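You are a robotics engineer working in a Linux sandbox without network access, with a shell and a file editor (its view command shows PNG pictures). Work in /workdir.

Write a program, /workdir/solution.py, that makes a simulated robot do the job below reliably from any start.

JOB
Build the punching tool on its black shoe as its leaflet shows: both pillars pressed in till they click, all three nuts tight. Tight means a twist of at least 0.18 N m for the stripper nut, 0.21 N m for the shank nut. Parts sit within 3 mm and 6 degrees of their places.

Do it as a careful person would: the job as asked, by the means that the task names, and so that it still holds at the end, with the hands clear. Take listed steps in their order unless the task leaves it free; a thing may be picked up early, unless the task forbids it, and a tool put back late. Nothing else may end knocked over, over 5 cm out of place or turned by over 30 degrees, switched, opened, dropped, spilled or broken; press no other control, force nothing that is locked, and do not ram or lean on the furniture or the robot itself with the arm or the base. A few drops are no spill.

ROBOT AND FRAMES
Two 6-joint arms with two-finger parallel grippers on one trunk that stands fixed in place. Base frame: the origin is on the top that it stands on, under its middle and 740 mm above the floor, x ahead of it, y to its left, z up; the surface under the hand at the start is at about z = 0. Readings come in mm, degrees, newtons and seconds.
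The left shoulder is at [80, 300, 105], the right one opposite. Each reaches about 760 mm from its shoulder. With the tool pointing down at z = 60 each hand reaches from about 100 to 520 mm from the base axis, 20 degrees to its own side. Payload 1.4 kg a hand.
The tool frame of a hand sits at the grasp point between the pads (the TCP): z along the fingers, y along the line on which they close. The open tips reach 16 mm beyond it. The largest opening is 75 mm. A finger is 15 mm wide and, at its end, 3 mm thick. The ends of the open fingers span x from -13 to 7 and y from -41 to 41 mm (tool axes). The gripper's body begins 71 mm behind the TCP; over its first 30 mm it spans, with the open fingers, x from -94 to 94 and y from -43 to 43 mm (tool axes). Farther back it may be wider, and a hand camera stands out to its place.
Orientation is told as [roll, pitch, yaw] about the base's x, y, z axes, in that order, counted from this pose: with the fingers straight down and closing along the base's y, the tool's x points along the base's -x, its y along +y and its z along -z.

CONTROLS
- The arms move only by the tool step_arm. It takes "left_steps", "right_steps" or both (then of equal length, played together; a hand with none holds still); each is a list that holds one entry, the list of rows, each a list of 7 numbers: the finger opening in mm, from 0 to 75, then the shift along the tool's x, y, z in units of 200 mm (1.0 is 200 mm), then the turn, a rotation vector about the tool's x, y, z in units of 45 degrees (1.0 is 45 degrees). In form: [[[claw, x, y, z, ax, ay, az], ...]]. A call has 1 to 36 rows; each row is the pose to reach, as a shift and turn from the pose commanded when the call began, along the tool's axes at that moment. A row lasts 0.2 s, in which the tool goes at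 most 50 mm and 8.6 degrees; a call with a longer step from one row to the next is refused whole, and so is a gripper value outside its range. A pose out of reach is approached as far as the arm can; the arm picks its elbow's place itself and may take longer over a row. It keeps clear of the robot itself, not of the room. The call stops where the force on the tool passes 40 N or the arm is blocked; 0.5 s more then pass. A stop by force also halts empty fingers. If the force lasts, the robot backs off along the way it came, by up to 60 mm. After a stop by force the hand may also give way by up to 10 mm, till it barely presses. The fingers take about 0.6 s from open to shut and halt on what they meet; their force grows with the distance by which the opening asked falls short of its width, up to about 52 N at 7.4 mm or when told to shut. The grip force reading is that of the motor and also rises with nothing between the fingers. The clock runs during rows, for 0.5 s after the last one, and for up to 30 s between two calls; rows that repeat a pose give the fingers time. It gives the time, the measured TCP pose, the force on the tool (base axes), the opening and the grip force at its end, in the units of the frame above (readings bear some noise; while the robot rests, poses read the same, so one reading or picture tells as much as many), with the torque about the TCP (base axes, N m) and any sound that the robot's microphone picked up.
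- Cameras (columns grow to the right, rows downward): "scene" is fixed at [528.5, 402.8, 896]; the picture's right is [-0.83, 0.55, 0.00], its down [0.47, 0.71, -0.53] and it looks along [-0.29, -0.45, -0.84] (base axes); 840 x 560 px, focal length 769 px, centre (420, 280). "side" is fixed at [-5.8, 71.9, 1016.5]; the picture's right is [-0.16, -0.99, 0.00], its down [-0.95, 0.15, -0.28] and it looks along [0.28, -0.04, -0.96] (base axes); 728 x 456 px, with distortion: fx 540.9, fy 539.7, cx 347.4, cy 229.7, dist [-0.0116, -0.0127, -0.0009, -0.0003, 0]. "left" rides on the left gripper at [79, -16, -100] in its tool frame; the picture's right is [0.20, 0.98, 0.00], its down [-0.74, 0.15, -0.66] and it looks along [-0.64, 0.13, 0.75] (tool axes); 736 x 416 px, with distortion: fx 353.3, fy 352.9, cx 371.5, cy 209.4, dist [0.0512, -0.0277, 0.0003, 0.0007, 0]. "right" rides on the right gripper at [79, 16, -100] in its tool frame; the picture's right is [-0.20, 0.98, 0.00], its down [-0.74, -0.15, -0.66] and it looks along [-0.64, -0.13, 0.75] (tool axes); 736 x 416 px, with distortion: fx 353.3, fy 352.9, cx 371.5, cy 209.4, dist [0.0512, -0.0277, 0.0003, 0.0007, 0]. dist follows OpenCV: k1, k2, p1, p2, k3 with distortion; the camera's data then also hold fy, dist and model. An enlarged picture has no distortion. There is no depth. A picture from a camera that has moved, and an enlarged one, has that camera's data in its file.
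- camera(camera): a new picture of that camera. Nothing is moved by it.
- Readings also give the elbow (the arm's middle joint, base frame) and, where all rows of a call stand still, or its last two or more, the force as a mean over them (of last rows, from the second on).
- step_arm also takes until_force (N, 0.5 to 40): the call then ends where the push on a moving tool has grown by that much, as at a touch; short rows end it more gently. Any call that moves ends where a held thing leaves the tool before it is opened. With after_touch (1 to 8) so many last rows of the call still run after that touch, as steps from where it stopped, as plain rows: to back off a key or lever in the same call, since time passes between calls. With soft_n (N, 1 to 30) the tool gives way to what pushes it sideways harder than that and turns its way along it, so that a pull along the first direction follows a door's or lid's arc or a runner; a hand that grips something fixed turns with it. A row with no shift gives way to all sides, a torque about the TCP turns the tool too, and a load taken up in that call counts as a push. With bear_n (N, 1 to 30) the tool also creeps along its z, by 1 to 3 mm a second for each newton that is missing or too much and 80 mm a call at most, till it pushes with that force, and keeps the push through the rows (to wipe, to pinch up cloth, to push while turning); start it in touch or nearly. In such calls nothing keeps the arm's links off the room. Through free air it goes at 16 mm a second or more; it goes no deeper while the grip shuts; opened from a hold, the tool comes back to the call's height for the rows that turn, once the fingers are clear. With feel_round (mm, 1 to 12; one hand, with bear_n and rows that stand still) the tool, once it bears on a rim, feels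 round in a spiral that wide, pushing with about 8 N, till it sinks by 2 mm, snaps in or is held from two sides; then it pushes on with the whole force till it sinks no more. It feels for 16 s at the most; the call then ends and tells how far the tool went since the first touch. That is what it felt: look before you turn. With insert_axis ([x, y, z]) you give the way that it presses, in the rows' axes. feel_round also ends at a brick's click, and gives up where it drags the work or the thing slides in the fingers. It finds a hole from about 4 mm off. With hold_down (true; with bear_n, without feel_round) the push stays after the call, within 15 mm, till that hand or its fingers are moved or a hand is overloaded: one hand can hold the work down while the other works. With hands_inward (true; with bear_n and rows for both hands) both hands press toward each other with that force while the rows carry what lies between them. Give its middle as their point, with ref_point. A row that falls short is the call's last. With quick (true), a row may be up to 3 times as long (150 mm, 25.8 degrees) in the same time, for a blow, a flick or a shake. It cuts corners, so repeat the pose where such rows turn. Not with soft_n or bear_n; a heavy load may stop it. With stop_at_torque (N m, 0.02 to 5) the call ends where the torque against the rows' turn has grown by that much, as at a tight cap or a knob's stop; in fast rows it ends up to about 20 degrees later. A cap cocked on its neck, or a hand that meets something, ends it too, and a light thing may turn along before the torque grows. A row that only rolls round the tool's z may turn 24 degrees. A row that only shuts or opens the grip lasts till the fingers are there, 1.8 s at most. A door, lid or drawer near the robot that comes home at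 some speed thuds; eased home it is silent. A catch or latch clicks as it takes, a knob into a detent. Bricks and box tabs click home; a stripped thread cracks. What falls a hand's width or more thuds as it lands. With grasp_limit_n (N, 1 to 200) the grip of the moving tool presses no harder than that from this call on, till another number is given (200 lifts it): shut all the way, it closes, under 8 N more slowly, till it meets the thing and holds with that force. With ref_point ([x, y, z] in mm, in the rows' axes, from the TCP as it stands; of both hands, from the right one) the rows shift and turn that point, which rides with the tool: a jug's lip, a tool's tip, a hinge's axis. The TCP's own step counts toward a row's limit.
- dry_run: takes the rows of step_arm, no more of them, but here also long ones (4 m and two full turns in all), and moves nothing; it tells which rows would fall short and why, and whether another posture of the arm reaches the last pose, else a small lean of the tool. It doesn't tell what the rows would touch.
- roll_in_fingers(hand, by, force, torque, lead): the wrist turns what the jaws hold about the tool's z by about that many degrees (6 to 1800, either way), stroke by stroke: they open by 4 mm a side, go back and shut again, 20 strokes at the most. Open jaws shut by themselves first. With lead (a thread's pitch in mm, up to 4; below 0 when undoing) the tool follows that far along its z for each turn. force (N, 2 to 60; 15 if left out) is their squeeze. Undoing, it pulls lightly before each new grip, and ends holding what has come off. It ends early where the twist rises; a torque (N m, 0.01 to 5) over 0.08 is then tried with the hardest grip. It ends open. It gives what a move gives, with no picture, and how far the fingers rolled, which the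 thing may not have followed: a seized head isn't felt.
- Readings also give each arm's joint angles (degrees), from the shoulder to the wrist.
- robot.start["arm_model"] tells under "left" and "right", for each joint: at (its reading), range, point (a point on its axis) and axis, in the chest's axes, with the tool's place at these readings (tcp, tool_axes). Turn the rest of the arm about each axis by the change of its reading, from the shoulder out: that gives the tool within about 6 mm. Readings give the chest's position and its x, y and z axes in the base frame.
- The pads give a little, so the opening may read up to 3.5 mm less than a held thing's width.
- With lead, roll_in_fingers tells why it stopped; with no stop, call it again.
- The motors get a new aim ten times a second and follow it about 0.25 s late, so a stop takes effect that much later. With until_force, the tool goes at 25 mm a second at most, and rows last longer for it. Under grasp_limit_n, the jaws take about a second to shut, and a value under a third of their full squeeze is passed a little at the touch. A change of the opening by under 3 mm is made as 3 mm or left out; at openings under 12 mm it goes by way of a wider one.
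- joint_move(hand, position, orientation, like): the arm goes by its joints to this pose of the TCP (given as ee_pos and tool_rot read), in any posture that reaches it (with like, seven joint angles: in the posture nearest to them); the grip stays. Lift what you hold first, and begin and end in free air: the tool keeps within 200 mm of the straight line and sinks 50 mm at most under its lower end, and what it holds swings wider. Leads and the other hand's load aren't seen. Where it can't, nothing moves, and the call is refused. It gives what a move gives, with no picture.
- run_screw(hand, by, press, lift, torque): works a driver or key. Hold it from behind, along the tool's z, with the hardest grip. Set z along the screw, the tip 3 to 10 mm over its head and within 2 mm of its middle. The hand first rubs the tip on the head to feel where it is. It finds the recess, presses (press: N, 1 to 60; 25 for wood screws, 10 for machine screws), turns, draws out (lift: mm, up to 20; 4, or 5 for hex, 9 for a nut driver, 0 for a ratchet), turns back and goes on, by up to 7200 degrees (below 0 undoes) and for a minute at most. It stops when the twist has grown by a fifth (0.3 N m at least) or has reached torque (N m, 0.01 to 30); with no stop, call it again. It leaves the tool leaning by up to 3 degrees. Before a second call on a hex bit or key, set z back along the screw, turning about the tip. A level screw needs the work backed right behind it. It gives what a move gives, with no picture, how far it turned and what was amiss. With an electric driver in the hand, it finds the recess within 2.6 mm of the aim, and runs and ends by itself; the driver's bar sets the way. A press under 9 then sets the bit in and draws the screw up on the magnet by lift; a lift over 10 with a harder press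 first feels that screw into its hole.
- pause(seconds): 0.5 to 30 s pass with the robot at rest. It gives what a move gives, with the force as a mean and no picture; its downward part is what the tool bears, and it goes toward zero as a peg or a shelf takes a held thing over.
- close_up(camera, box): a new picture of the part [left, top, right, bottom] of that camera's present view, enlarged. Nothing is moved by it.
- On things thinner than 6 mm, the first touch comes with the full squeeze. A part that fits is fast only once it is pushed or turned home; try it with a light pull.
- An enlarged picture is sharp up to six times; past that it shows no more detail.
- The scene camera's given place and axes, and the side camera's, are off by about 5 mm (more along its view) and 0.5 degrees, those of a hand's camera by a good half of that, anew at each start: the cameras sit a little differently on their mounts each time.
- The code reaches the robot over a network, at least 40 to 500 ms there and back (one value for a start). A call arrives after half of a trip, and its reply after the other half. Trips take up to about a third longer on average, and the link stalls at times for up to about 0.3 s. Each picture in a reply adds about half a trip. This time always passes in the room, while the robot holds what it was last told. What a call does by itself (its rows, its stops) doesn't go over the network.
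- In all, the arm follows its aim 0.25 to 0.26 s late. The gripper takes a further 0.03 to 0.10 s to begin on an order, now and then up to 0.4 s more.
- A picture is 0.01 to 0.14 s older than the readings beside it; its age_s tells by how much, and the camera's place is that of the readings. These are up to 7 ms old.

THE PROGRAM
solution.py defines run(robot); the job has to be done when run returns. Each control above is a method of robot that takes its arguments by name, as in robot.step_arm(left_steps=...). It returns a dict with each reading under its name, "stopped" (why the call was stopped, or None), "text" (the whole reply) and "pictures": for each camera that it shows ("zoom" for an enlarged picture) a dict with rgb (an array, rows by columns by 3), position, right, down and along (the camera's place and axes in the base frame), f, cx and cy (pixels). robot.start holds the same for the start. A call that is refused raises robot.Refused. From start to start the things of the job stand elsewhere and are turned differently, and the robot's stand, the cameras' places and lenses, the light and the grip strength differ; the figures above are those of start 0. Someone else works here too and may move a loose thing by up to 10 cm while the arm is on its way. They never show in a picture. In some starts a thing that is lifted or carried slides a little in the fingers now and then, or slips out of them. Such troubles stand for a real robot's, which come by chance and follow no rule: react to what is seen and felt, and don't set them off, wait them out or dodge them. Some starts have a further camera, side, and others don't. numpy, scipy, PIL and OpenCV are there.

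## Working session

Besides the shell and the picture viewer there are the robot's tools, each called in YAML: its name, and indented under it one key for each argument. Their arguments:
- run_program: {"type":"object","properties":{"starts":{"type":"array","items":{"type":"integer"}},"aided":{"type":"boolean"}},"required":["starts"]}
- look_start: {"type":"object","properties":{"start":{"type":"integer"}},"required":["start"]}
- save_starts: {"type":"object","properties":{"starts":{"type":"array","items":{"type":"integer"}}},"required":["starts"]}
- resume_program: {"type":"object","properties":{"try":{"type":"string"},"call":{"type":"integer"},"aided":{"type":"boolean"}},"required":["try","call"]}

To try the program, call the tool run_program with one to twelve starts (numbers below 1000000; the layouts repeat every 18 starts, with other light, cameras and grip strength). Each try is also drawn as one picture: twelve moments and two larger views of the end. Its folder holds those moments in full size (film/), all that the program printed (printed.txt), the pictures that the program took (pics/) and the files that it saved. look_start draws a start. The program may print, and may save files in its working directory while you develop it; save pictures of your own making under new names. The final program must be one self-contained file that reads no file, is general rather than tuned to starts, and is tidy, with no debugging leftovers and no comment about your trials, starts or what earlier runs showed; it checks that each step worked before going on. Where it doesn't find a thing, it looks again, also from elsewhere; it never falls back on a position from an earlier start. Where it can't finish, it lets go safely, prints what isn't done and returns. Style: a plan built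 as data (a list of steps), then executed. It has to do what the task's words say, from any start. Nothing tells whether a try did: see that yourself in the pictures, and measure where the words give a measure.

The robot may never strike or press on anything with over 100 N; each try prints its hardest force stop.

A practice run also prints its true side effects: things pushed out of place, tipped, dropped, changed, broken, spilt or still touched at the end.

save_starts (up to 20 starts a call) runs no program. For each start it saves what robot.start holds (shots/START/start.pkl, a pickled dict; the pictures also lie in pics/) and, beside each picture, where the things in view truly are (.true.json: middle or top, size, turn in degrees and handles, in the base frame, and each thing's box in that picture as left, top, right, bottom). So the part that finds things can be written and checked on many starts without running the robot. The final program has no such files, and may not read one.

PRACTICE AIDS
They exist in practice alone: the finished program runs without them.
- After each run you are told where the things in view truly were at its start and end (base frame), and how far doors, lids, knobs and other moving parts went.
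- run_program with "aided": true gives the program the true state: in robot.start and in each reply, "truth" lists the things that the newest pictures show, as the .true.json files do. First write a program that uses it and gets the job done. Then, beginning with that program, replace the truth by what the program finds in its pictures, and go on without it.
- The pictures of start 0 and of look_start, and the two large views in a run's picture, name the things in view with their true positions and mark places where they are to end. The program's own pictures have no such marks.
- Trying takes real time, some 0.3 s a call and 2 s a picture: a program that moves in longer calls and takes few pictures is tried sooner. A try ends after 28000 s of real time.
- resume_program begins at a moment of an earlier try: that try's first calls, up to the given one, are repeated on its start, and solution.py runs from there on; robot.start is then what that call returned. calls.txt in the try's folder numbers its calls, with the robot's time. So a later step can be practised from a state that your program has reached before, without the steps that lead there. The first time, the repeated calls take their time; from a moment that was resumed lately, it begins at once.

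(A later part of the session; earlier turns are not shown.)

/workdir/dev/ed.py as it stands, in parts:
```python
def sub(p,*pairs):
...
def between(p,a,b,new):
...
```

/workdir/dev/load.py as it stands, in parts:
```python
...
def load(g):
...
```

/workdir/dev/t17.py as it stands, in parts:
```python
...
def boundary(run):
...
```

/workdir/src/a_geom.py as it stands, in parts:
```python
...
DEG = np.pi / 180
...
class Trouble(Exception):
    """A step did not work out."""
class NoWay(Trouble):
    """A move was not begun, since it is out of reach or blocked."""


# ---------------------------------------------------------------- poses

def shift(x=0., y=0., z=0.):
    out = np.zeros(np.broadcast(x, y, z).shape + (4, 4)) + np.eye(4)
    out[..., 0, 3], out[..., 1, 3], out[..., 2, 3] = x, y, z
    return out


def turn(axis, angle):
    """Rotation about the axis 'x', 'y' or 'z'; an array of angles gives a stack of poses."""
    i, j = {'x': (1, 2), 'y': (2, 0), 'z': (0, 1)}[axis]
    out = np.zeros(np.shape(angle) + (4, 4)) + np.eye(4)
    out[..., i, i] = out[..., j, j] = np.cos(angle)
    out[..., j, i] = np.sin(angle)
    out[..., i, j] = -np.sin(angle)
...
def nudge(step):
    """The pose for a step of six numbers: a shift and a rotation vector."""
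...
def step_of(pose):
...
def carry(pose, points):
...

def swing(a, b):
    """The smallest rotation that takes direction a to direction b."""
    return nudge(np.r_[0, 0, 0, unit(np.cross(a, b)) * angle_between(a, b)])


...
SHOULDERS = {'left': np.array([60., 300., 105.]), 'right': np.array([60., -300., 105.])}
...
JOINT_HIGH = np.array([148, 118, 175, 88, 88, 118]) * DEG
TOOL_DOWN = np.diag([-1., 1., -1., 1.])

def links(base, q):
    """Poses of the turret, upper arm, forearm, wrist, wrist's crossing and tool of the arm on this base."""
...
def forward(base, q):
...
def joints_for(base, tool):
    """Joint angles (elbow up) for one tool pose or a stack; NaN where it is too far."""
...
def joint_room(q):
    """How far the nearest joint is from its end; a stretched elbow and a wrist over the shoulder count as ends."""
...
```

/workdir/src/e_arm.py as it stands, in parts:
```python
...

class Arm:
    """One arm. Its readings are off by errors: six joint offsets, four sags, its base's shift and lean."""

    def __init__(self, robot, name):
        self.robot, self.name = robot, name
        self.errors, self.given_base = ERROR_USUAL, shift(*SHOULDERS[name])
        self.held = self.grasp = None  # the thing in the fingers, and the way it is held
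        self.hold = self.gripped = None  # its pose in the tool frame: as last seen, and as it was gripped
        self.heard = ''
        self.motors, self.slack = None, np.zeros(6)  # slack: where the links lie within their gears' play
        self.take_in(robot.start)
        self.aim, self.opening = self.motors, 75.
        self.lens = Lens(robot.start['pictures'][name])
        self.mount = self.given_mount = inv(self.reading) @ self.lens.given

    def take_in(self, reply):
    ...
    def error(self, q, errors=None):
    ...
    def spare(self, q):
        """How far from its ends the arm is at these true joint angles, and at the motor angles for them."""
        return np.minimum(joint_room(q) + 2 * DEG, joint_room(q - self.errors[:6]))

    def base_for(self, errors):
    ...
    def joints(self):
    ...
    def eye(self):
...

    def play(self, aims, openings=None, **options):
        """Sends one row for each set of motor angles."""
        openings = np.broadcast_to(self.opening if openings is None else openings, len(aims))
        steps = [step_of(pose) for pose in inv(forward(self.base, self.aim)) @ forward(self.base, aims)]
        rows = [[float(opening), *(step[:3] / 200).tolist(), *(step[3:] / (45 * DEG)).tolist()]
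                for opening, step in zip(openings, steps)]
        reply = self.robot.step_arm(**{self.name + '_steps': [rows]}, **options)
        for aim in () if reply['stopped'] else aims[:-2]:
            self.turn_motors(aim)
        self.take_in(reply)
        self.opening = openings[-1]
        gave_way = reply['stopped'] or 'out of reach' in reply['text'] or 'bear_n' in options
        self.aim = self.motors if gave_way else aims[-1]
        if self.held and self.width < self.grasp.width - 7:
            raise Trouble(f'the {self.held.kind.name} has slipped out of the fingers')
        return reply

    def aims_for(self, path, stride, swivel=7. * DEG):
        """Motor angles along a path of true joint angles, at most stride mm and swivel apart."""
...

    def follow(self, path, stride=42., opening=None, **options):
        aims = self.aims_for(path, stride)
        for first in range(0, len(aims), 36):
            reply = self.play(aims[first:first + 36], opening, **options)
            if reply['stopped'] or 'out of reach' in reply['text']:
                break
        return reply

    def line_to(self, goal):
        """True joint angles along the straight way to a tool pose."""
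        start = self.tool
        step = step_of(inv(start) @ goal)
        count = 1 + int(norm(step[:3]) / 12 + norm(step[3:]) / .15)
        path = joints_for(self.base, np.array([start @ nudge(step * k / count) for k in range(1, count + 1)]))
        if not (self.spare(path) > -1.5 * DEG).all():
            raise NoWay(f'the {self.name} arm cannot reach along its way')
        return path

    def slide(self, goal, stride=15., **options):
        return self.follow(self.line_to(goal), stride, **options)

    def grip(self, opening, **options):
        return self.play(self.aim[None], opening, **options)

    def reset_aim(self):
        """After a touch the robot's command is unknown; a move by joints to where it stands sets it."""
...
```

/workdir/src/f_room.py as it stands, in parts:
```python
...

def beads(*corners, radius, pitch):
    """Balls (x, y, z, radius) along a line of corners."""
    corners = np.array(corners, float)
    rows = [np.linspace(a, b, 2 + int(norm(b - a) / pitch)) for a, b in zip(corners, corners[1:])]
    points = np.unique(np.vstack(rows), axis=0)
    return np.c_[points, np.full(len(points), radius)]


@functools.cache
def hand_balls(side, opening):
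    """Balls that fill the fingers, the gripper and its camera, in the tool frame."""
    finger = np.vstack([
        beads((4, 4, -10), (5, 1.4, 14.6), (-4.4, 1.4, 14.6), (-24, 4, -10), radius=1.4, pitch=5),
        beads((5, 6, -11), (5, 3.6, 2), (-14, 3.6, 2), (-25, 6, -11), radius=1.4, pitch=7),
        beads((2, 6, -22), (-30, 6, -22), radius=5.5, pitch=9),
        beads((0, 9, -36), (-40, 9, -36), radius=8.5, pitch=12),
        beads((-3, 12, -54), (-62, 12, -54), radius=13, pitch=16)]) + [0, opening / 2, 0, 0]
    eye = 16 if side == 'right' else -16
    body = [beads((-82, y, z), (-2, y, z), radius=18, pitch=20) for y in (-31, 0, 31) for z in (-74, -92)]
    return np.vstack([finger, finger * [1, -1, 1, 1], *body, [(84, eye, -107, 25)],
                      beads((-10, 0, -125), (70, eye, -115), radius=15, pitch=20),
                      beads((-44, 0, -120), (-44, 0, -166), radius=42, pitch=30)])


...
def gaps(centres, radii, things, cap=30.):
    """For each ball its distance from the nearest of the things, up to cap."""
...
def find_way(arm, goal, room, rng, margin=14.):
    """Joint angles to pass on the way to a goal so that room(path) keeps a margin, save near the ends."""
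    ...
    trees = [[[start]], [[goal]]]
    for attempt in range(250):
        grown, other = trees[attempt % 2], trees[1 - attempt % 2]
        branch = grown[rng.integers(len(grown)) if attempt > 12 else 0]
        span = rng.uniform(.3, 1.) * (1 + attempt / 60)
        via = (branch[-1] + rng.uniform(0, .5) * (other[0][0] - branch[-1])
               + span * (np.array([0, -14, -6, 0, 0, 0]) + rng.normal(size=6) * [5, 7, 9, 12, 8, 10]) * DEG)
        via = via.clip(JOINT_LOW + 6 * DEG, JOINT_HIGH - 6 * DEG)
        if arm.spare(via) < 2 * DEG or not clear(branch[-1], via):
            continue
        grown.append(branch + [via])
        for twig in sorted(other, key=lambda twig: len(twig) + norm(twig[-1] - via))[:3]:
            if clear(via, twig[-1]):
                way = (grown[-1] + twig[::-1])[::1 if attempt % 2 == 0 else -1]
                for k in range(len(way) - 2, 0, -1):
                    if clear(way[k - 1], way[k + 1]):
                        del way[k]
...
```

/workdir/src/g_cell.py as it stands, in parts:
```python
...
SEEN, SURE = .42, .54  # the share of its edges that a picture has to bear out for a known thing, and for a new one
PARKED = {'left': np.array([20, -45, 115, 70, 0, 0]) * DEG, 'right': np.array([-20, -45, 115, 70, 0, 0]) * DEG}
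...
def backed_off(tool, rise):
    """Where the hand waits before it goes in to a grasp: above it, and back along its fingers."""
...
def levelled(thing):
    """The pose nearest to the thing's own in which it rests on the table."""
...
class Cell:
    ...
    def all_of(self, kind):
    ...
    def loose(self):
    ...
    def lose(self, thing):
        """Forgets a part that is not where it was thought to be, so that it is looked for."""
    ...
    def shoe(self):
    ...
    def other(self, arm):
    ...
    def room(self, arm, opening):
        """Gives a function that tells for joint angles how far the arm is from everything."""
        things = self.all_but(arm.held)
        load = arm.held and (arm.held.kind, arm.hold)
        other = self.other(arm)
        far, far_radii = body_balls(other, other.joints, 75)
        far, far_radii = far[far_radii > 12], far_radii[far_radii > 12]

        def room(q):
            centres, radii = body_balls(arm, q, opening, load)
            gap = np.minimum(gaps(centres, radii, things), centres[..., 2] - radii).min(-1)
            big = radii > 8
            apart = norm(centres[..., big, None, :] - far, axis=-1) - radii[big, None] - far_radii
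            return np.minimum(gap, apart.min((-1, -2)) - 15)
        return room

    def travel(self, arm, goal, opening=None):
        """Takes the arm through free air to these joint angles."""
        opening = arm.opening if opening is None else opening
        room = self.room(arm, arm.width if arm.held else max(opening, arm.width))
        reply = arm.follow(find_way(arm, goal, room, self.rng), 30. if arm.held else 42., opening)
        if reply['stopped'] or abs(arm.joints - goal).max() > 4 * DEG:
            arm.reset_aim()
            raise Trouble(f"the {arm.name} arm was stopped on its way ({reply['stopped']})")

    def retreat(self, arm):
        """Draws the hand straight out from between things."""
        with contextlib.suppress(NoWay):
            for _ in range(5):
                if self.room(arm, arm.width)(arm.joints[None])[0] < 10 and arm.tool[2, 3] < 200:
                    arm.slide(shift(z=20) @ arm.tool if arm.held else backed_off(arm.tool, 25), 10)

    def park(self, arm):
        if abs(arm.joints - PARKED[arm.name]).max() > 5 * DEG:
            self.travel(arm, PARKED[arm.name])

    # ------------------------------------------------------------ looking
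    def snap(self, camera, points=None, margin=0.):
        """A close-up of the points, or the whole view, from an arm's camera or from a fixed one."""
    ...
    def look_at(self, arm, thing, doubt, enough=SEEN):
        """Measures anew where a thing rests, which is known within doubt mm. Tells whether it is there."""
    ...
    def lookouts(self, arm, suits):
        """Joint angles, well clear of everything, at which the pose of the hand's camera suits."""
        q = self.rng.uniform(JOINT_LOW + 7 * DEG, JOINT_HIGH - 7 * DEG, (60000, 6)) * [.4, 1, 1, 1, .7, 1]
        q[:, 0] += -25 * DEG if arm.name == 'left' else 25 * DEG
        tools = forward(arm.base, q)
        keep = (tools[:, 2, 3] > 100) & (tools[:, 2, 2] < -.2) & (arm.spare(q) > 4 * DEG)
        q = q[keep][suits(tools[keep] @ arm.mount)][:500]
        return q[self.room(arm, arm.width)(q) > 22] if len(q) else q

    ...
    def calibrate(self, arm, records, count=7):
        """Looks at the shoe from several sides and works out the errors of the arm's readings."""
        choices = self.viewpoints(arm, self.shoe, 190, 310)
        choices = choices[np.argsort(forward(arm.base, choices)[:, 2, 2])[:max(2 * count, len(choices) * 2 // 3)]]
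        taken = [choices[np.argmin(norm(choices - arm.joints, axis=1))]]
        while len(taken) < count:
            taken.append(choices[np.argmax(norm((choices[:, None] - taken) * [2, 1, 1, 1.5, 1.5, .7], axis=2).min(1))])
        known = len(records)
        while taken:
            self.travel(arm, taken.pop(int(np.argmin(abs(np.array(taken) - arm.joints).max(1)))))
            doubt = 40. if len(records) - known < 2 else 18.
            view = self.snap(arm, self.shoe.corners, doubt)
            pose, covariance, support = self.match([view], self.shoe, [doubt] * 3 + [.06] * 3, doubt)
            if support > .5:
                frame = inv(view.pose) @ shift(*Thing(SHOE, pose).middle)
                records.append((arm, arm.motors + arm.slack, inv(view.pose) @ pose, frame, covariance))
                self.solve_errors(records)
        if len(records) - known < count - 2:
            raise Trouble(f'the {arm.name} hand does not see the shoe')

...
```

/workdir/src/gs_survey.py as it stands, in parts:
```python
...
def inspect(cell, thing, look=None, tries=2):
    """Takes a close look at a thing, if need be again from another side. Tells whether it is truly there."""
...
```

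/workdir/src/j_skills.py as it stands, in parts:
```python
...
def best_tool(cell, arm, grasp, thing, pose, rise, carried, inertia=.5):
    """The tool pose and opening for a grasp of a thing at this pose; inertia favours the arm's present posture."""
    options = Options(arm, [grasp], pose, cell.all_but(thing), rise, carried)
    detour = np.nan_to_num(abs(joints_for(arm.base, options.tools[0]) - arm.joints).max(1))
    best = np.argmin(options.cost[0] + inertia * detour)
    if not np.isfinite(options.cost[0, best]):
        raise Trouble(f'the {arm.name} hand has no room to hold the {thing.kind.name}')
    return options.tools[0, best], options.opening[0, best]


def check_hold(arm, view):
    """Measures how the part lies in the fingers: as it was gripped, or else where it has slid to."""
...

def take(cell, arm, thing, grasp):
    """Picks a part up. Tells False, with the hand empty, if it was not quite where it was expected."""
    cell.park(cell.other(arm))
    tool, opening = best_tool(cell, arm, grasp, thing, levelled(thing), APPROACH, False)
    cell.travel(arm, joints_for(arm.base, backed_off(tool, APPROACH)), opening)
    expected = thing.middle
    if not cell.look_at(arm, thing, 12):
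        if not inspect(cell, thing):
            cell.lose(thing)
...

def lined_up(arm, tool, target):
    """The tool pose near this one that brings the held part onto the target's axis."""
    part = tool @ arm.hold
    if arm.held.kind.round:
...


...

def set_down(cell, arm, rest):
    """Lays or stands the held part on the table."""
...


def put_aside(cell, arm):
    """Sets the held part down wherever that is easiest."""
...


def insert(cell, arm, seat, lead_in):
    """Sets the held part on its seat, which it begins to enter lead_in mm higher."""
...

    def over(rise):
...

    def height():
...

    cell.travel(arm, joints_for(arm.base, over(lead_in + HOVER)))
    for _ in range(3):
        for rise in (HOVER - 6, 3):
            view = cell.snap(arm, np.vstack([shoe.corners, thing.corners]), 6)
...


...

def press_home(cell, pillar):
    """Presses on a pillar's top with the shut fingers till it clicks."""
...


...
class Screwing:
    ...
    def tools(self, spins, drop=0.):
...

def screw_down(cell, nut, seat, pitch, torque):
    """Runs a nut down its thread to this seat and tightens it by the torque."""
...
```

```bash
cd /workdir; cat dev/t18.py; cat dev/t14.py; cat dev/ed.py dev/load.py; cat solution.py
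```

```text
from t17 import *
from plot import scatter
B=[];F=[];rs=[]
for run in('028_start27','028_start19'):
    for name,path,w,k,short,why in boundary(run):
        a=c.arms[name=='right']
        if k is None: F.append((name,path[-1],w));continue
        if k<1 or 'other' in why: continue
        T=forward(a.base,path[k-1:k+1]);rs.append(short/norm(T[1,:3,3]-T[0,:3,3]));B.append((name,(path[k-1]+path[k])/2,w))
print(np.percentile(rs,[5,25,50,75,95]))
def groups(name,w):
    hb=hand_balls(name,w);r=hb[:,3]
    return np.r_[np.select([r<2,r<14,r==18,r==25,r==15],[0,1,2,3,4],5),np.concatenate([np.full(len(b),6+i) for i,(_,b) in enumerate(ARM_BALLS)])]
def pack(S):
    CE,RA,LU,LT,LF=[],[],[],[],[]
    for name,q,w in S:
        a=c.arms[name=='right'];ce,ra=body_balls(a,q,w);fr=links(a.base,q);CE.append(ce);RA.append(ra);LU.append(carry(inv(fr[1]),ce));LT.append(carry(inv(fr[0]),ce));LF.append(carry(inv(fr[2]),ce))
    return [np.array(x) for x in(CE,RA,LU,LT,LF)]
g=groups('left',45);assert len(g)==len(groups('right',75))
def seg(p,a,b):
    t=(((p-a)@(b-a))/((b-a)@(b-a))).clip(0,1);return norm(p-a-t[...,None]*(b-a),axis=-1)
names='dg0 dg1 dg2 dg3 dg4 dg5 dg7 dg8 r_drum h_drum px0 px1 px2 pr py r_base h_base tx tr ux ur uz0 uz1'.split()
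x0=np.array([0,0,0,0,0,0,0,0,60,40,0,-40,-100,35,0,55,-40,20,50,0,40,0,260.])
def parts(x,D):
    CE,RA,LU,LT,LF=D;p=dict(zip(names,x));R=RA+np.r_[x[:6],0,x[6:8]][g];hand=(g<6)|(g==8)
    A=np.array
    out=[seg(CE,A([0,0,-50.]),A([0,0,p['h_drum']]))-p['r_drum']-R,
         np.minimum(seg(CE,A([p['px0'],0,80]),A([p['px1'],p['py']/2,270])),seg(CE,A([p['px1'],p['py']/2,270]),A([p['px2'],p['py'],500])))-p['pr']-R,
         (seg(LT,A([0,0,-150.]),A([0,0,p['h_base']]))-p['r_base']-R)[:,hand],
         (norm(LT-[p['tx'],0,0],axis=-1)-p['tr']-R)[:,hand],
         (seg(LU,A([p['ux'],0,p['uz0']]),A([p['ux'],0,p['uz1']]))-p['ur']-R)[:,g<6]]
    return np.stack([o.min(1) for o in out],1),out
DB,DF=pack(B),pack(F)
def res(x): return np.r_[parts(x,DB)[0].min(1),parts(x,DF)[0].min(1).clip(None,0),(x-x0)/8,x[:8]*3]
if __name__=='__main__':
    x=least_squares(res,x0,loss='soft_l1',f_scale=4,max_nfev=25).x
    print(dict(zip(names,x.round(0).tolist())));G_,o=parts(x,DB);gb=G_.min(1);w=G_.argmin(1)
    for k in range(5):
        gg=(g,g,g[(g<6)|(g==8)],g[(g<6)|(g==8)],g[g<6])[k][o[k].argmin(1)]
        print(k,(w==k).sum(),np.percentile(gb[w==k],[2,10,50,90,98]) if (w==k).any() else '',{int(j):(int(((w==k)&(gg==j)).sum()),gb[(w==k)&(gg==j)].std().round(0)) for j in set(gg[w==k])})
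    print('free',np.percentile(parts(x,DF)[0].min(1),[1,5,20]));pickle.dump(x,open('/tmp/x.pkl','wb'))
from harness import *
c,_=restore(sys.argv[1]);c.fences.pop(UNSEEN,None);c.last_seen=None
for step in PLAN:
    if step.action is mount:
        kind,seats,lead=step.arguments;t0=time.time()
        taken=[t.seat[:2,3] for t in c.fitted() if t.kind is kind];seats=[s for s in seats if not any(np.allclose(s[:2,3],p) for p in taken)];o=[]
        for _ in range(5):
            try: l=next_leg(c,[t for t in c.loose() if t.kind is kind],seats,lead)
            except Trouble as e: o.append(str(e));break
            o.append('%s %s %d c%.1f'%(l.thing.kind.name[-6:],l.arm.name[0],l.grasp.tilt/DEG,l.cost));l.thing.pose=l.end.pose;l.thing.propped=False
            if l.end.seat is not None: l.thing.seat=l.end.seat;break
        print(' > '.join(o),'%.0fs'%(time.time()-t0),end=' | ')
    if step.action is tighten:
        nut=not_yet_fast(c,step.arguments[0]);nut.fast=True
        try: h=Screwing(c,nut,nut.seat,1);print('sweep',h.arm.name[0],int(np.ptp(h.spins)/DEG),round(h.hand[0,2],2),end=' | ')
        except Trouble as e: print(e,end=' | ')
        nut.seat=shift(*nut.seat[:2,3],step.arguments[1]);nut.pose=c.shoe.pose@nut.seat
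print()
def sub(p,*pairs):
    p='/workdir/'+p;s=open(p).read()
    for a,b in zip(pairs[::2],pairs[1::2]):
        assert a in s,(p,a)
        s=s.replace(a,b)
    open(p,'w').write(s)
def between(p,a,b,new):
    p='/workdir/'+p;s=open(p).read();i=s.index(a);j=s.index(b,i) if b else len(s)
    open(p,'w').write(s[:i]+new+s[j:])
import glob,os,sys
def source(): return ''.join(open(f).read() for f in sorted(glob.glob('/workdir/src/*.py')))
def load(g):
    for f in sorted(glob.glob('/workdir/src/*.py')): exec(compile(open(f).read(),f,'exec'),g)
import sys;sys.path.insert(0,'/workdir/dev')
from harness import *
def run(robot):
    raw=robot;robot=begin(robot);c=Cell(robot);rng=np.random.default_rng(start_number())
    for a in c.arms:c.park(a)
    D=[];t0=time.time()
    while time.time()-t0<330:
        a=c.arms[len(D)%2];sg=-1 if a.name=='left' else 1
        q=rng.uniform(JOINT_LOW+3*DEG,JOINT_HIGH-3*DEG,(3000,6));q[:,0]=sg*rng.uniform(-40,135,3000)*DEG
        T=forward(a.given_base,q);ok=(joint_room(q)>2*DEG)&(T[:,2,3]>15)&(T[:,2,3]<260)&(T[:,2,2]<-.1)&(T[:,0,3]<350)&(T[:,0,3]>-60)
        q=q[ok];ce,ra=body_balls(a,q,75);ok=((ce[...,2]-ra).min(1)>0)&(gaps(ce,ra,c.things,99.).min(1)<25);g=q[ok][0]
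        path=np.linspace(a.aim,g,37)[1:]
        if joint_room(path).min()<DEG: continue
        steps=[step_of(p) for p in inv(forward(a.given_base,a.aim))@forward(a.given_base,path)]
        w=float(rng.choice([20,45,75]))
        rows=[[w,*(s[:3]/200).tolist(),*(s[3:]/(45*DEG)).tolist()] for s in steps]
        try: r=raw.dry_run(**{a.name+'_steps':[rows]})
        except raw.Refused as e: r={'text':'REFUSED '+str(e)}
        D.append((a.name,path,w,r['text'],c.other(a).motors))
        if len(D)<3: print(list(r),r['text'][-500:])
    pickle.dump(D,open('probe.pkl','wb'));print(len(D))
```

```bash
cd /workdir/dev; cat t17.py | head -20; cat > t20.py <<'E'
from t17 import *
B=[];F=[]
for run in('028_start27','028_start19'):
    for name,path,w,k,short,why in boundary(run):
        if k is None: F.append((name,path[-1],w));continue
        if k<1 or 'other' in why or 'body' not in why: continue
        B.append((name,(path[k-1]+path[k])/2,w))
def pack(S):
    fr=[links(shift(*SHOULDERS[n]),q) for n,q,w in S]
    return np.array(fr),np.array([1 if n=='right' else -1 for n,q,w in S]),np.array([w for n,q,w in S])
def seg(p,a,b):
    a,b=np.array(a,float),np.array(b,float);t=(((p-a)@(b-a))/((b-a)@(b-a)+1e-9)).clip(0,1);return norm(p-a-t[...,None]*(b-a),axis=-1)
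P0=dict(bx0=-82,bx1=-2,by=25,bz=-83,br=28,cx=84,cz=-107,cr=14,mr=26,wr=42,fr=8,gr=16,dr=56,dh=34,p0=6,p1=-69,pr=27,rb=48,hb=20,tx=33,tr=42,ux=-13,ur=52,uz=39)
def parts(x,D):
    p=dict(zip(P0,x));fr,sg,w=D
    L=lambda a,b,r,n:np.c_[np.linspace(a,b,n),np.full(n,r)]
    hand=np.vstack([L((p['bx0'],p['by'],p['bz']),(p['bx1'],p['by'],p['bz']),p['br'],4),L((p['bx0'],-p['by'],p['bz']),(p['bx1'],-p['by'],p['bz']),p['br'],4),[(p['cx'],16,p['cz'],p['cr'])],L((-44,0,-120),(-44,0,-166),p['mr'],3),L((0,-30,8),(0,30,8),p['fr'],2),L((-20,-35,-35),(-20,35,-35),p['gr'],2)])
    H=np.tile(hand[:,:3],(len(sg),1,1));H[:,8,1]*=sg
    ce=np.concatenate([carry(fr[:,5],H),carry(fr[:,3],np.array([[0,0,45.]]))],1);R=np.r_[hand[:,3],p['wr']]
    LT,LU=carry(inv(fr[:,0]),ce),carry(inv(fr[:,1]),ce)
    out=[seg(ce,(0,0,-50),(0,0,p['dh']))-p['dr']-R,seg(ce,(p['p0'],0,80),(p['p0']+(p['p1']-p['p0'])*2,0,460))-p['pr']-R,seg(LT,(0,0,-150),(0,0,p['hb']))-p['rb']-R,norm(LT-[p['tx'],0,0],axis=-1)-p['tr']-R,(seg(LU,(p['ux'],0,p['uz']),(p['ux'],0,260))-p['ur']-R)[:,:-1]]
    return np.stack([o.min(1) for o in out],1),out
DB,DF=pack(B),pack(F);x0=np.array(list(P0.values()),float)
def res(x): return np.r_[parts(x,DB)[0].min(1),parts(x,DF)[0].min(1).clip(None,0),(x-x0)/3]
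x=least_squares(res,x0,loss='soft_l1',f_scale=4,max_nfev=40).x
print(len(B),len(F),dict(zip(P0,x.round(0).tolist())));G_,o=parts(x,DB);gb=G_.min(1);w=G_.argmin(1)
for k in range(5):
    gg=o[k].argmin(1)
    print(k,(w==k).sum(),np.percentile(gb[w==k],[2,10,50,90,98]) if (w==k).any() else '',{int(j):(int(((w==k)&(gg==j)).sum()),int(gb[(w==k)&(gg==j)].mean()),int(gb[(w==k)&(gg==j)].std())) for j in set(gg[w==k])})
print('free',np.percentile(parts(x,DF)[0].min(1),[1,5,20]))
E
OMP_NUM_THREADS=1 python t20.py
```

```text
from t2 import *
import collections
c=fake_cell(0)
for a in c.arms:a.errors=np.zeros(15)
def boundary(run):
    out=[];why=collections.Counter()
    for name,path,w,text,oq in pickle.load(open(f'/workdir/runs/{run}/probe.pkl','rb')):
        m=re.search(r'\(row (\d+): ([^;]*); short by ([\d.]+) mm and ([\d.]+)',text)
        why[m.group(2)[:40] if m else text[:30]]+=1
        if m and 'meet' in m.group(2): out.append((name,path,w,int(m.group(1))-1,float(m.group(3)),m.group(2)))
        elif not m: out.append((name,path,w,None,0,''))
    print(why);return out
if __name__=='__main__':
  from plot import scatter;ims=[]
  for r,run in enumerate(('028_start27','028_start19')):
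    R=[]
    for name,path,w,k,short,why in boundary(run):
        a=c.arms[name=='right'];own=c.things[1+(name=='right')]
        q=path[max(k-1,0)][None] if k is not None else path
        ce,ra=body_balls(a,q,w);gp=gaps(ce,ra,[c.things[0]],99.);gf=gaps(ce,ra,[own],99.)
Counter({"the arm would meet the robot's body": 619, 'every row is in reach': 330, 'the arm would meet the other arm': 110, 'joint 4 at its end (1 is at the shoulder': 24, 'joint 6 at its end (1 is at the shoulder': 11, "the arm can't take that pose from this p": 3, 'joint 4, 6 at its end (1 is at the shoul': 1, 'joint 2 at its end (1 is at the shoulder': 1, 'the arm is stretched': 1, 'joint 5 at its end (1 is at the shoulder': 1})
Counter({"the arm would meet the robot's body": 832, 'every row is in reach': 477, 'the arm would meet the other arm': 155, 'joint 4 at its end (1 is at the shoulder': 38, 'joint 6 at its end (1 is at the shoulder': 21, 'joint 4, 6 at its end (1 is at the shoul': 3, 'joint 2 at its end (1 is at the shoulder': 1, "the arm can't take that pose from this p": 1})
1451 807 {'bx0': -84.0, 'bx1': -13.0, 'by': 36.0, 'bz': -69.0, 'br': 25.0, 'cx': 78.0, 'cz': -113.0, 'cr': 17.0, 'mr': 21.0, 'wr': 42.0, 'fr': 6.0, 'gr': 25.0, 'dr': 55.0, 'dh': 38.0, 'p0': -2.0, 'p1': -72.0, 'pr': 32.0, 'rb': 44.0, 'hb': 27.0, 'tx': 25.0, 'tr': 48.0, 'ux': -4.0, 'ur': 47.0, 'uz': 35.0}
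0 123 [-18.35 -14.1    0.16  31.53  90.72] {0: (13, 1, 20), 1: (1, -4, 0), 3: (3, 33, 52), 4: (17, 0, 12), 5: (1, 5, 0), 7: (3, 42, 38), 8: (22, 5, 26), 12: (19, 10, 20), 13: (34, 3, 14), 14: (6, 23, 32), 15: (4, 31, 41)}
1 485 [-15.55  -9.99   0.04  29.04  58.81] {0: (65, 2, 16), 1: (2, -7, 3), 2: (2, 1, 0), 3: (12, 0, 4), 4: (80, 10, 21), 5: (3, -9, 4), 7: (12, 7, 17), 8: (59, 2, 22), 10: (1, 5, 0), 11: (3, 7, 9), 12: (43, -1, 9), 13: (42, 4, 15), 14: (22, 10, 21), 15: (10, 0, 3), 16: (129, 5, 19)}
2 128 [-8.71 -5.09  0.73  5.79 16.59] {8: (119, 0, 3), 16: (8, 12, 16), 4: (1, 2, 0)}
3 436 [-8.42 -4.98 -0.25 13.02 32.21] {0: (20, 0, 9), 1: (10, 1, 7), 2: (14, 1, 8), 3: (44, 3, 8), 4: (17, -1, 6), 5: (13, 0, 7), 6: (10, 2, 10), 7: (45, 3, 9), 8: (125, 2, 8), 10: (8, 0, 7), 12: (2, 10, 8), 13: (2, 6, 4), 14: (50, 0, 7), 15: (64, 0, 7), 16: (12, 13, 16)}
4 279 [-8.17 -5.18 -0.43  7.11 14.18] {8: (279, 1, 9)}
free [-11.16  -2.43   3.95]
```

```bash
cd /workdir/dev; cat > /tmp/e.py <<'E'
from ed import *
sub('src/a_geom.py','''    """A move was not begun, since it is out of reach or blocked."""
''','''    """A move was not begun, since it is out of reach or blocked."""


class Barred(NoWay):
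    """The robot would not make a move that seemed fine. That is noted, so a new plan will go round it."""


def replanning(action):
    """Lets an action begin anew a few times where the robot bars one of its moves."""
    @functools.wraps(action)
    def attempt(*arguments, **options):
        for _ in range(5):
            with contextlib.suppress(Barred):
                return action(*arguments, **options)
        return action(*arguments, **options)
    return attempt
''','''def swing(a, b):''','''def beads(*corners, radius, pitch):
    """Balls (x, y, z, radius) along a line of corners."""
    corners = np.array(corners, float)
    rows = [np.linspace(a, b, 2 + int(norm(b - a) / pitch)) for a, b in zip(corners, corners[1:])]
    points = np.unique(np.vstack(rows), axis=0)
    return np.c_[points, np.full(len(points), radius)]


def swing(a, b):''')
between('src/f_room.py','def beads(','@functools.cache','')
sub('src/e_arm.py','''class Arm:
''','''GUARDED_HAND = np.vstack([beads((-84, -36, -69), (-13, -36, -69), (-13, 36, -69), (-84, 36, -69), radius=25, pitch=40),
                          beads((-20, -25, -35), (-20, 25, -35), radius=18, pitch=60),
                          beads((0, -20, 8), (0, 20, 8), radius=6, pitch=60), [(-44, 0, -140, 21)]])
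GUARDED_POLE = np.vstack([[(0, 0, 38, 55)], beads((-2, 0, 80), (-142, 0, 460), radius=32, pitch=35)])
GUARDED_TURRET = np.vstack([[(25, 0, 0, 48)], beads((0, 0, -90), (0, 0, 27), radius=45, pitch=30)])
GUARDED_UPPER_ARM = beads((-4, 0, 35), (-4, 0, 260), radius=48, pitch=35)


def guard_room(side, motors):
    """About how many mm the hand has left before the robot stops it short of its own body."""
    def placed(frame, balls):
        return carry(frame, balls[:, :3]), balls[:, 3]

    def apart(one, other):
        squares = sum((one[0][..., :, None, k] - other[0][..., None, :, k]) ** 2 for k in range(3))
        return (np.sqrt(squares) - one[1][:, None] - other[1]).min((-1, -2))

    turret, upper, _, wrist, _, tool = links(shift(*SHOULDERS[side]), motors)
    hand = placed(tool, np.vstack([GUARDED_HAND, (78, CAMERA_Y[side], -113, 17)]))
    wrist = placed(wrist, np.array([(0, 0, 45, 42)]))
    trunk = placed(np.eye(4), GUARDED_POLE), placed(turret, GUARDED_TURRET)
    return np.min([apart(*pair) for pair in itertools.product((hand, wrist), trunk)]
                  + [apart(hand, placed(upper, GUARDED_UPPER_ARM))], 0)


class Arm:
''','''        self.heard = ''
''','''        self.heard = ''
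        self.barred = np.zeros((0, 6))  # joint angles that the robot has turned down
''','''        """How far from its ends the arm is at these true joint angles, and at the motor angles for them."""
        return np.minimum(joint_room(q) + 2 * DEG, joint_room(q - self.errors[:6]))
''','''        """By how many radians the arm is clear of its ends, its own body and what is barred, at true joint angles."""
        motors = q - self.errors[:6]
        spare = np.array(np.minimum(joint_room(q) + 2 * DEG, joint_room(motors)))
        near = spare > -9 * DEG
        barred = norm(q[near][:, None] - self.barred, axis=2).min(1, initial=9) - 4 * DEG
        spare[near] = np.min([spare[near], barred, (2 + guard_room(self.name, motors[near]) / 3) * DEG], 0)
        return spare
''','''    def play(self, aims, openings=None, **options):
        """Sends one row for each set of motor angles."""
        openings = np.broadcast_to(self.opening if openings is None else openings, len(aims))
        steps = [step_of(pose) for pose in inv(forward(self.base, self.aim)) @ forward(self.base, aims)]
        rows = [[float(opening), *(step[:3] / 200).tolist(), *(step[3:] / (45 * DEG)).tolist()]
                for opening, step in zip(openings, steps)]
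        reply = self.robot.step_arm(**{self.name + '_steps': [rows]}, **options)
''','''    def rows(self, aims, opening):
        """The robot's argument that takes the motors to these angles, row by row."""
        steps = [step_of(pose) for pose in inv(forward(self.base, self.aim)) @ forward(self.base, aims)]
        return {self.name + '_steps': [[[float(opening), *(step[:3] / 200).tolist(), *(step[3:] / (45 * DEG)).tolist()]
                                        for step in steps]]}

    def vet(self, aims, opening):
        """Asks the robot, without moving, whether it would go through these motor angles."""
        aims = aims[np.unique(np.linspace(0, len(aims) - 1, 36).round().astype(int))]
        answer = self.robot.dry_run(**self.rows(aims, opening))['text']
        short = re.search(r'fall short: rows? (\\d+)', answer)
        if short:
            aim = aims[int(short[1]) - 1]
            self.barred = np.vstack([self.barred, aim + self.error(aim)])
            raise Barred(f'the {self.name} arm cannot go that way')

    def play(self, aims, opening=None, **options):
        """Sends one row for each set of motor angles."""
        opening = self.opening if opening is None else opening
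        reply = self.robot.step_arm(**self.rows(aims, opening), **options)
''','''self.opening = openings[-1]''','''self.opening = opening''',
'''        aims = self.aims_for(path, stride)
        for first in range(0, len(aims), 36):
            reply = self.play(aims[first:first + 36], opening, **options)
            if reply['stopped'] or 'out of reach' in reply['text']:
                break
        return reply
''','''        aims = self.aims_for(path, stride)
        self.vet(aims, self.opening if opening is None else opening)
        for first in range(0, len(aims), 36):
            reply = self.play(aims[first:first + 36], opening)
            if reply['stopped'] or abs(self.motors - aims[:first + 36][-1]).max() > 4 * DEG:
                self.reset_aim()
                raise Trouble(f"the {self.name} arm was stopped on its way ({reply['stopped']})")
''','def follow(self, path, stride=42., opening=None, **options):','def follow(self, path, stride, opening=None):',
'''        if not (self.spare(path) > -1.5 * DEG).all():''','''        if not (self.spare(path) > min(self.spare(self.joints), 0) - 1.5 * DEG).all():''',
'''    def slide(self, goal, stride=15., **options):
        return self.follow(self.line_to(goal), stride, **options)''','''    def slide(self, goal, stride=15.):
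        self.follow(self.line_to(goal), stride)''',
'''        aim = self.motors
        self.take_in(self.robot.joint_move(hand=self.name, position=self.reading[:3, 3].tolist(),
                                           orientation=angles.tolist()))
        self.aim = aim''','''        self.aim = self.motors
        with contextlib.suppress(self.robot.Refused):
            self.take_in(self.robot.joint_move(hand=self.name, position=self.reading[:3, 3].tolist(),
                                               orientation=angles.tolist()))
''')
sub('src/a_geom.py',"TOOL_DOWN = np","CAMERA_Y = {'left': -16, 'right': 16}\nTOOL_DOWN = np")
sub('src/f_room.py',"eye = 16 if side == 'right' else -16","eye = CAMERA_Y[side]",
"if arm.spare(via) < 2 * DEG or not clear","if not clear")
sub('src/g_cell.py','''        """Gives a function that tells for joint angles how far the arm is from everything."""''','''        """Gives a function that tells for joint angles how far the arm is from everything, its ends too."""''',
'''            return np.minimum(gap, apart.min((-1, -2)) - 15)''','''            return np.min([gap, apart.min((-1, -2)) - 15, 3 * arm.spare(q) / DEG], 0)''',
'''    def travel(self, arm, goal, opening=None):
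        """Takes the arm through free air to these joint angles."""
        opening = arm.opening if opening is None else opening
        room = self.room(arm, arm.width if arm.held else max(opening, arm.width))
        reply = arm.follow(find_way(arm, goal, room, self.rng), 30. if arm.held else 42., opening)
        if reply['stopped'] or abs(arm.joints - goal).max() > 4 * DEG:
            arm.reset_aim()
            raise Trouble(f"the {arm.name} arm was stopped on its way ({reply['stopped']})")
''','''    def travel(self, arm, goal, opening=None):
        """Takes the arm through free air to these joint angles."""
        opening = arm.opening if opening is None else opening
        room = self.room(arm, arm.width if arm.held else max(opening, arm.width))
        for _ in range(8):
            if not arm.spare(goal) > 0:
                break
            with contextlib.suppress(Barred):
                return arm.follow(find_way(arm, goal, room, self.rng), 30. if arm.held else 42., opening)
        raise Barred(f'the {arm.name} arm cannot get to where it is needed')
''','''        if abs(arm.joints - PARKED[arm.name]).max() > 5 * DEG:
            self.travel''','''        if abs(arm.joints - PARKED[arm.name]).max() > 5 * DEG:
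            arm.barred = arm.barred[norm(arm.barred - PARKED[arm.name], axis=1) > 8 * DEG]
            self.travel''',
'''(tools[:, 2, 2] < -.2) & (arm.spare(q) > 4 * DEG)''','''(tools[:, 2, 2] < -.2) & (joint_room(q) > 6 * DEG)''',
'''        known = len(records)
        while taken:
            self.travel(arm, taken.pop(int(np.argmin(abs(np.array(taken) - arm.joints).max(1)))))
            doubt''','''        known = len(records)
        while taken:
            try:
                self.travel(arm, taken.pop(int(np.argmin(abs(np.array(taken) - arm.joints).max(1)))))
            except NoWay:
                continue
            doubt''')
E
python /tmp/e.py; grep -n "\.follow(\|\.slide(\|\.play(" /workdir/src/*.py | cut -c1-170; python - <<'E'
import pickle,collections,re
c=collections.Counter()
for r in('028_start27','028_start19'):
    for name,path,w,text,oq in pickle.load(open(f'/workdir/runs/{r}/probe.pkl','rb')):
        c[re.sub(r'[\d.]+(, [\d.]+)*','N',text)[:60]]+=1
for k,v in c.most_common(20): print(v,k)
E
```

```text
/workdir/src/e_arm.py:133:            reply = self.play(aims[first:first + 36], opening, **options)
/workdir/src/e_arm.py:149:        return self.follow(self.line_to(goal), stride, **options)
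/workdir/src/e_arm.py:152:        return self.play(self.aim[None], opening, **options)
/workdir/src/g_cell.py:121:        reply = arm.follow(find_way(arm, goal, room, self.rng), 30. if arm.held else 42., opening)
/workdir/src/g_cell.py:131:                    arm.slide(shift(z=20) @ arm.tool if arm.held else backed_off(arm.tool, 25), 10)
/workdir/src/j_skills.py:54:    if arm.follow(way, 10, opening)['stopped']:
/workdir/src/j_skills.py:62:    arm.slide(shift(z=APPROACH - 8) @ arm.tool)
/workdir/src/j_skills.py:80:    return arm.play(np.tile(arm.aim, (int(np.clip(5 + way / 2.4, 5, 36)), 1)),
/workdir/src/j_skills.py:88:    arm.slide(backed_off(arm.tool, rise), 10)
/workdir/src/j_skills.py:98:    arm.slide(shift(z=5) @ lined_up(arm, tool, rest), 10)
/workdir/src/j_skills.py:132:            arm.slide(over(lead_in + rise), 5)
/workdir/src/j_skills.py:141:        arm.slide(shift(z=lead_in + HOVER - height()) @ arm.tool, 8)
/workdir/src/j_skills.py:158:    arm.slide(shift(z=3) @ cell.shoe.pose @ touch, 6)
/workdir/src/j_skills.py:164:    arm.play(joints_for(arm.base, shift(z=np.linspace(4, force, 4)) @ forward(arm.base, arm.aim)))
/workdir/src/j_skills.py:166:    arm.slide(shift(z=HOVER) @ cell.shoe.pose @ touch, 10)
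/workdir/src/j_skills.py:207:        arm.slide(self.tools(self.spins)[0], 8)
/workdir/src/j_skills.py:218:        arm.play(arm.aims_for(path[np.argmin(abs(path - arm.joints).max(1))::-1], 20, 22 * DEG), quick=True)
/workdir/src/j_skills.py:226:        held = 'torque' in (arm.play(aims, stop_at_torque=.15, quick=True)['stopped'] or '')
/workdir/src/j_skills.py:237:            twists.append(arm.play([aim, aim])[arm.name + '_ft_torque'][2])
/workdir/src/j_skills.py:250:    hand.arm.slide(shift(z=HOVER + 5) @ hand.arm.tool, 10)
871 right hand would fall short: row N (row N: the arm would mee
845 left hand would fall short: row N (row N: the arm would meet
807 every row is in reach
57 left hand would fall short: row N (row N: joint N at its end
44 right hand would fall short: row N (row N: joint N at its en
3 left hand would fall short: row N (row N: the arm can't take
1 right hand would fall short: row N (row N: the arm can't tak
1 left hand would fall short: row N (row N: the arm is stretchTraceback (most recent call last):
  File "/tmp/e.py", line 1, in <module>
    from ed import *
ModuleNotFoundError: No module named 'ed'
```

```bash
cd /workdir/dev; PYTHONPATH=. python /tmp/e.py; cat > /tmp/e.py <<'E'
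from ed import *
between('src/j_skills.py','def take(','def lined_up','''def reach_for(cell, arm, thing, grasp):
    """Brings the open fingers round a part and gives the tool's pose, or None if the part was not quite there."""
    cell.park(cell.other(arm))
    tool, opening = best_tool(cell, arm, grasp, thing, levelled(thing), APPROACH, False)
    cell.travel(arm, joints_for(arm.base, backed_off(tool, APPROACH)), opening)
    expected = thing.middle
    if not cell.look_at(arm, thing, 12):
        if not inspect(cell, thing):
            cell.lose(thing)
        return None
    if norm(thing.middle - expected) > 8:
        return None
    fingers = carry(tool, hand_balls(arm.name, round(opening))[:, :3])
    for other in cell.loose() + cell.all_of(RACK):
        if other is not thing and gaps(fingers, 0., [other]).min() < 14:
            cell.look_at(arm, other, 6, SURE)
    tool, opening = best_tool(cell, arm, grasp, thing, levelled(thing), APPROACH, False, inertia=20)
    tool = thing.pose @ inv(levelled(thing)) @ tool
    way = joints_for(arm.base, np.array([backed_off(tool, rise) for rise in (42, 30, 20, 10, 0)]))
    if not abs(way[0] - arm.joints).max() < 12 * DEG or np.isnan(way).any():
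        return None
    arm.follow(way, 10, opening)
    return tool


def take(cell, arm, thing, grasp):
    """Picks a part up. Tells False, with the hand empty, if the grasp has to be planned anew."""
    try:
        tool = reach_for(cell, arm, thing, grasp)
    except NoWay:
        return False
    if tool is None:
        return False
    arm.grip(0, grasp_limit_n=200)
    if abs(arm.width + 1 - grasp.width) > 3.5:
        raise Trouble(f'the fingers missed the {thing.kind.name}')
    thing.pose, thing.propped = tool @ inv(grasp.hand), False
    arm.held, arm.grasp = thing, grasp
    arm.hold = arm.gripped = inv(arm.tool) @ thing.pose
    arm.draw_off(shift(z=APPROACH - 8) @ arm.tool, 15)
    check_hold(arm, cell.snap(arm, thing.corners, 8))
    return True


''')
sub('src/j_skills.py',"        raise Trouble(f'the {arm.name} hand has no room","        raise NoWay(f'the {arm.name} hand has no room",
"    arm.slide(backed_off(arm.tool, rise), 10)","    arm.draw_off(backed_off(arm.tool, rise), 10)",
"def set_down(","@replanning\ndef set_down(","def put_aside(","@replanning\ndef put_aside(","def insert(","@replanning\ndef insert(",
"def press_home(","@replanning\ndef press_home(","def screw_down(","@replanning\ndef screw_down(",
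'''    arm.slide(shift(z=5) @ lined_up(arm, tool, rest), 10)
''','''    arm.vet(arm.aims_for(arm.line_to(lined_up(arm, tool, rest)), 10))
    arm.slide(shift(z=5) @ lined_up(arm, tool, rest), 10)
''',
'''    cell.travel(arm, joints_for(arm.base, over(lead_in + HOVER)))
''','''    cell.travel(arm, joints_for(arm.base, over(lead_in + HOVER)))
    arm.vet(arm.aims_for(arm.line_to(over(-2)), 10))
''',
"        arm.slide(shift(z=lead_in + HOVER - height()) @ arm.tool, 8)","        arm.draw_off(shift(z=lead_in + HOVER - height()) @ arm.tool, 8)",
'''    arm.slide(shift(z=3) @ cell.shoe.pose @ touch, 6)
''','''    arm.vet(arm.aims_for(arm.line_to(shift(z=-8) @ cell.shoe.pose @ touch), 10))
    arm.slide(shift(z=3) @ cell.shoe.pose @ touch, 6)
''',
"    arm.slide(shift(z=HOVER) @ cell.shoe.pose @ touch, 10)","    arm.draw_off(shift(z=HOVER) @ cell.shoe.pose @ touch, 10)",
'''        arm.slide(self.tools(self.spins)[0], 8)
''','''        sweep = self.tools(self.spins)
        arm.vet(arm.aims_for(joints_for(arm.base, np.vstack([sweep, shift(z=-7) @ sweep[::-1]])), 20), self.wide)
        arm.slide(sweep[0], 8)
''',
"    hand.arm.slide(shift(z=HOVER + 5) @ hand.arm.tool, 10)","    hand.arm.draw_off(shift(z=HOVER + 5) @ hand.arm.tool, 10)")
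sub('src/e_arm.py','''    def vet(self, aims, opening):''','''    def vet(self, aims, opening=None):''',
'''        answer = self.robot.dry_run(**self.rows(aims, opening))['text']''','''        answer = self.robot.dry_run(**self.rows(aims, self.opening if opening is None else opening))['text']''',
'''        self.vet(aims, self.opening if opening is None else opening)''','''        self.vet(aims, opening)''',
'''    def grip(self''','''    def draw_off(self, goal, stride):
        """Slides towards a pose in free air, as far as the arm can."""
        start = self.tool
        for share in (1, .75, .5, .25):
            with contextlib.suppress(NoWay):
                return self.slide(start @ nudge(share * step_of(inv(start) @ goal)), stride)

    def grip(self''')
sub('src/g_cell.py','''        with contextlib.suppress(NoWay):
            for _ in range(5):
                if self.room(arm, arm.width)(arm.joints[None])[0] < 10 and arm.tool[2, 3] < 200:
                    arm.slide(shift(z=20) @ arm.tool if arm.held else backed_off(arm.tool, 25), 10)
''','''        for _ in range(5):
            if self.room(arm, arm.width)(arm.joints[None])[0] < 10 and arm.tool[2, 3] < 200:
                arm.draw_off(shift(z=20) @ arm.tool if arm.held else backed_off(arm.tool, 25), 10)
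''')
E
PYTHONPATH=. python /tmp/e.py
```

```text
(no output)
```

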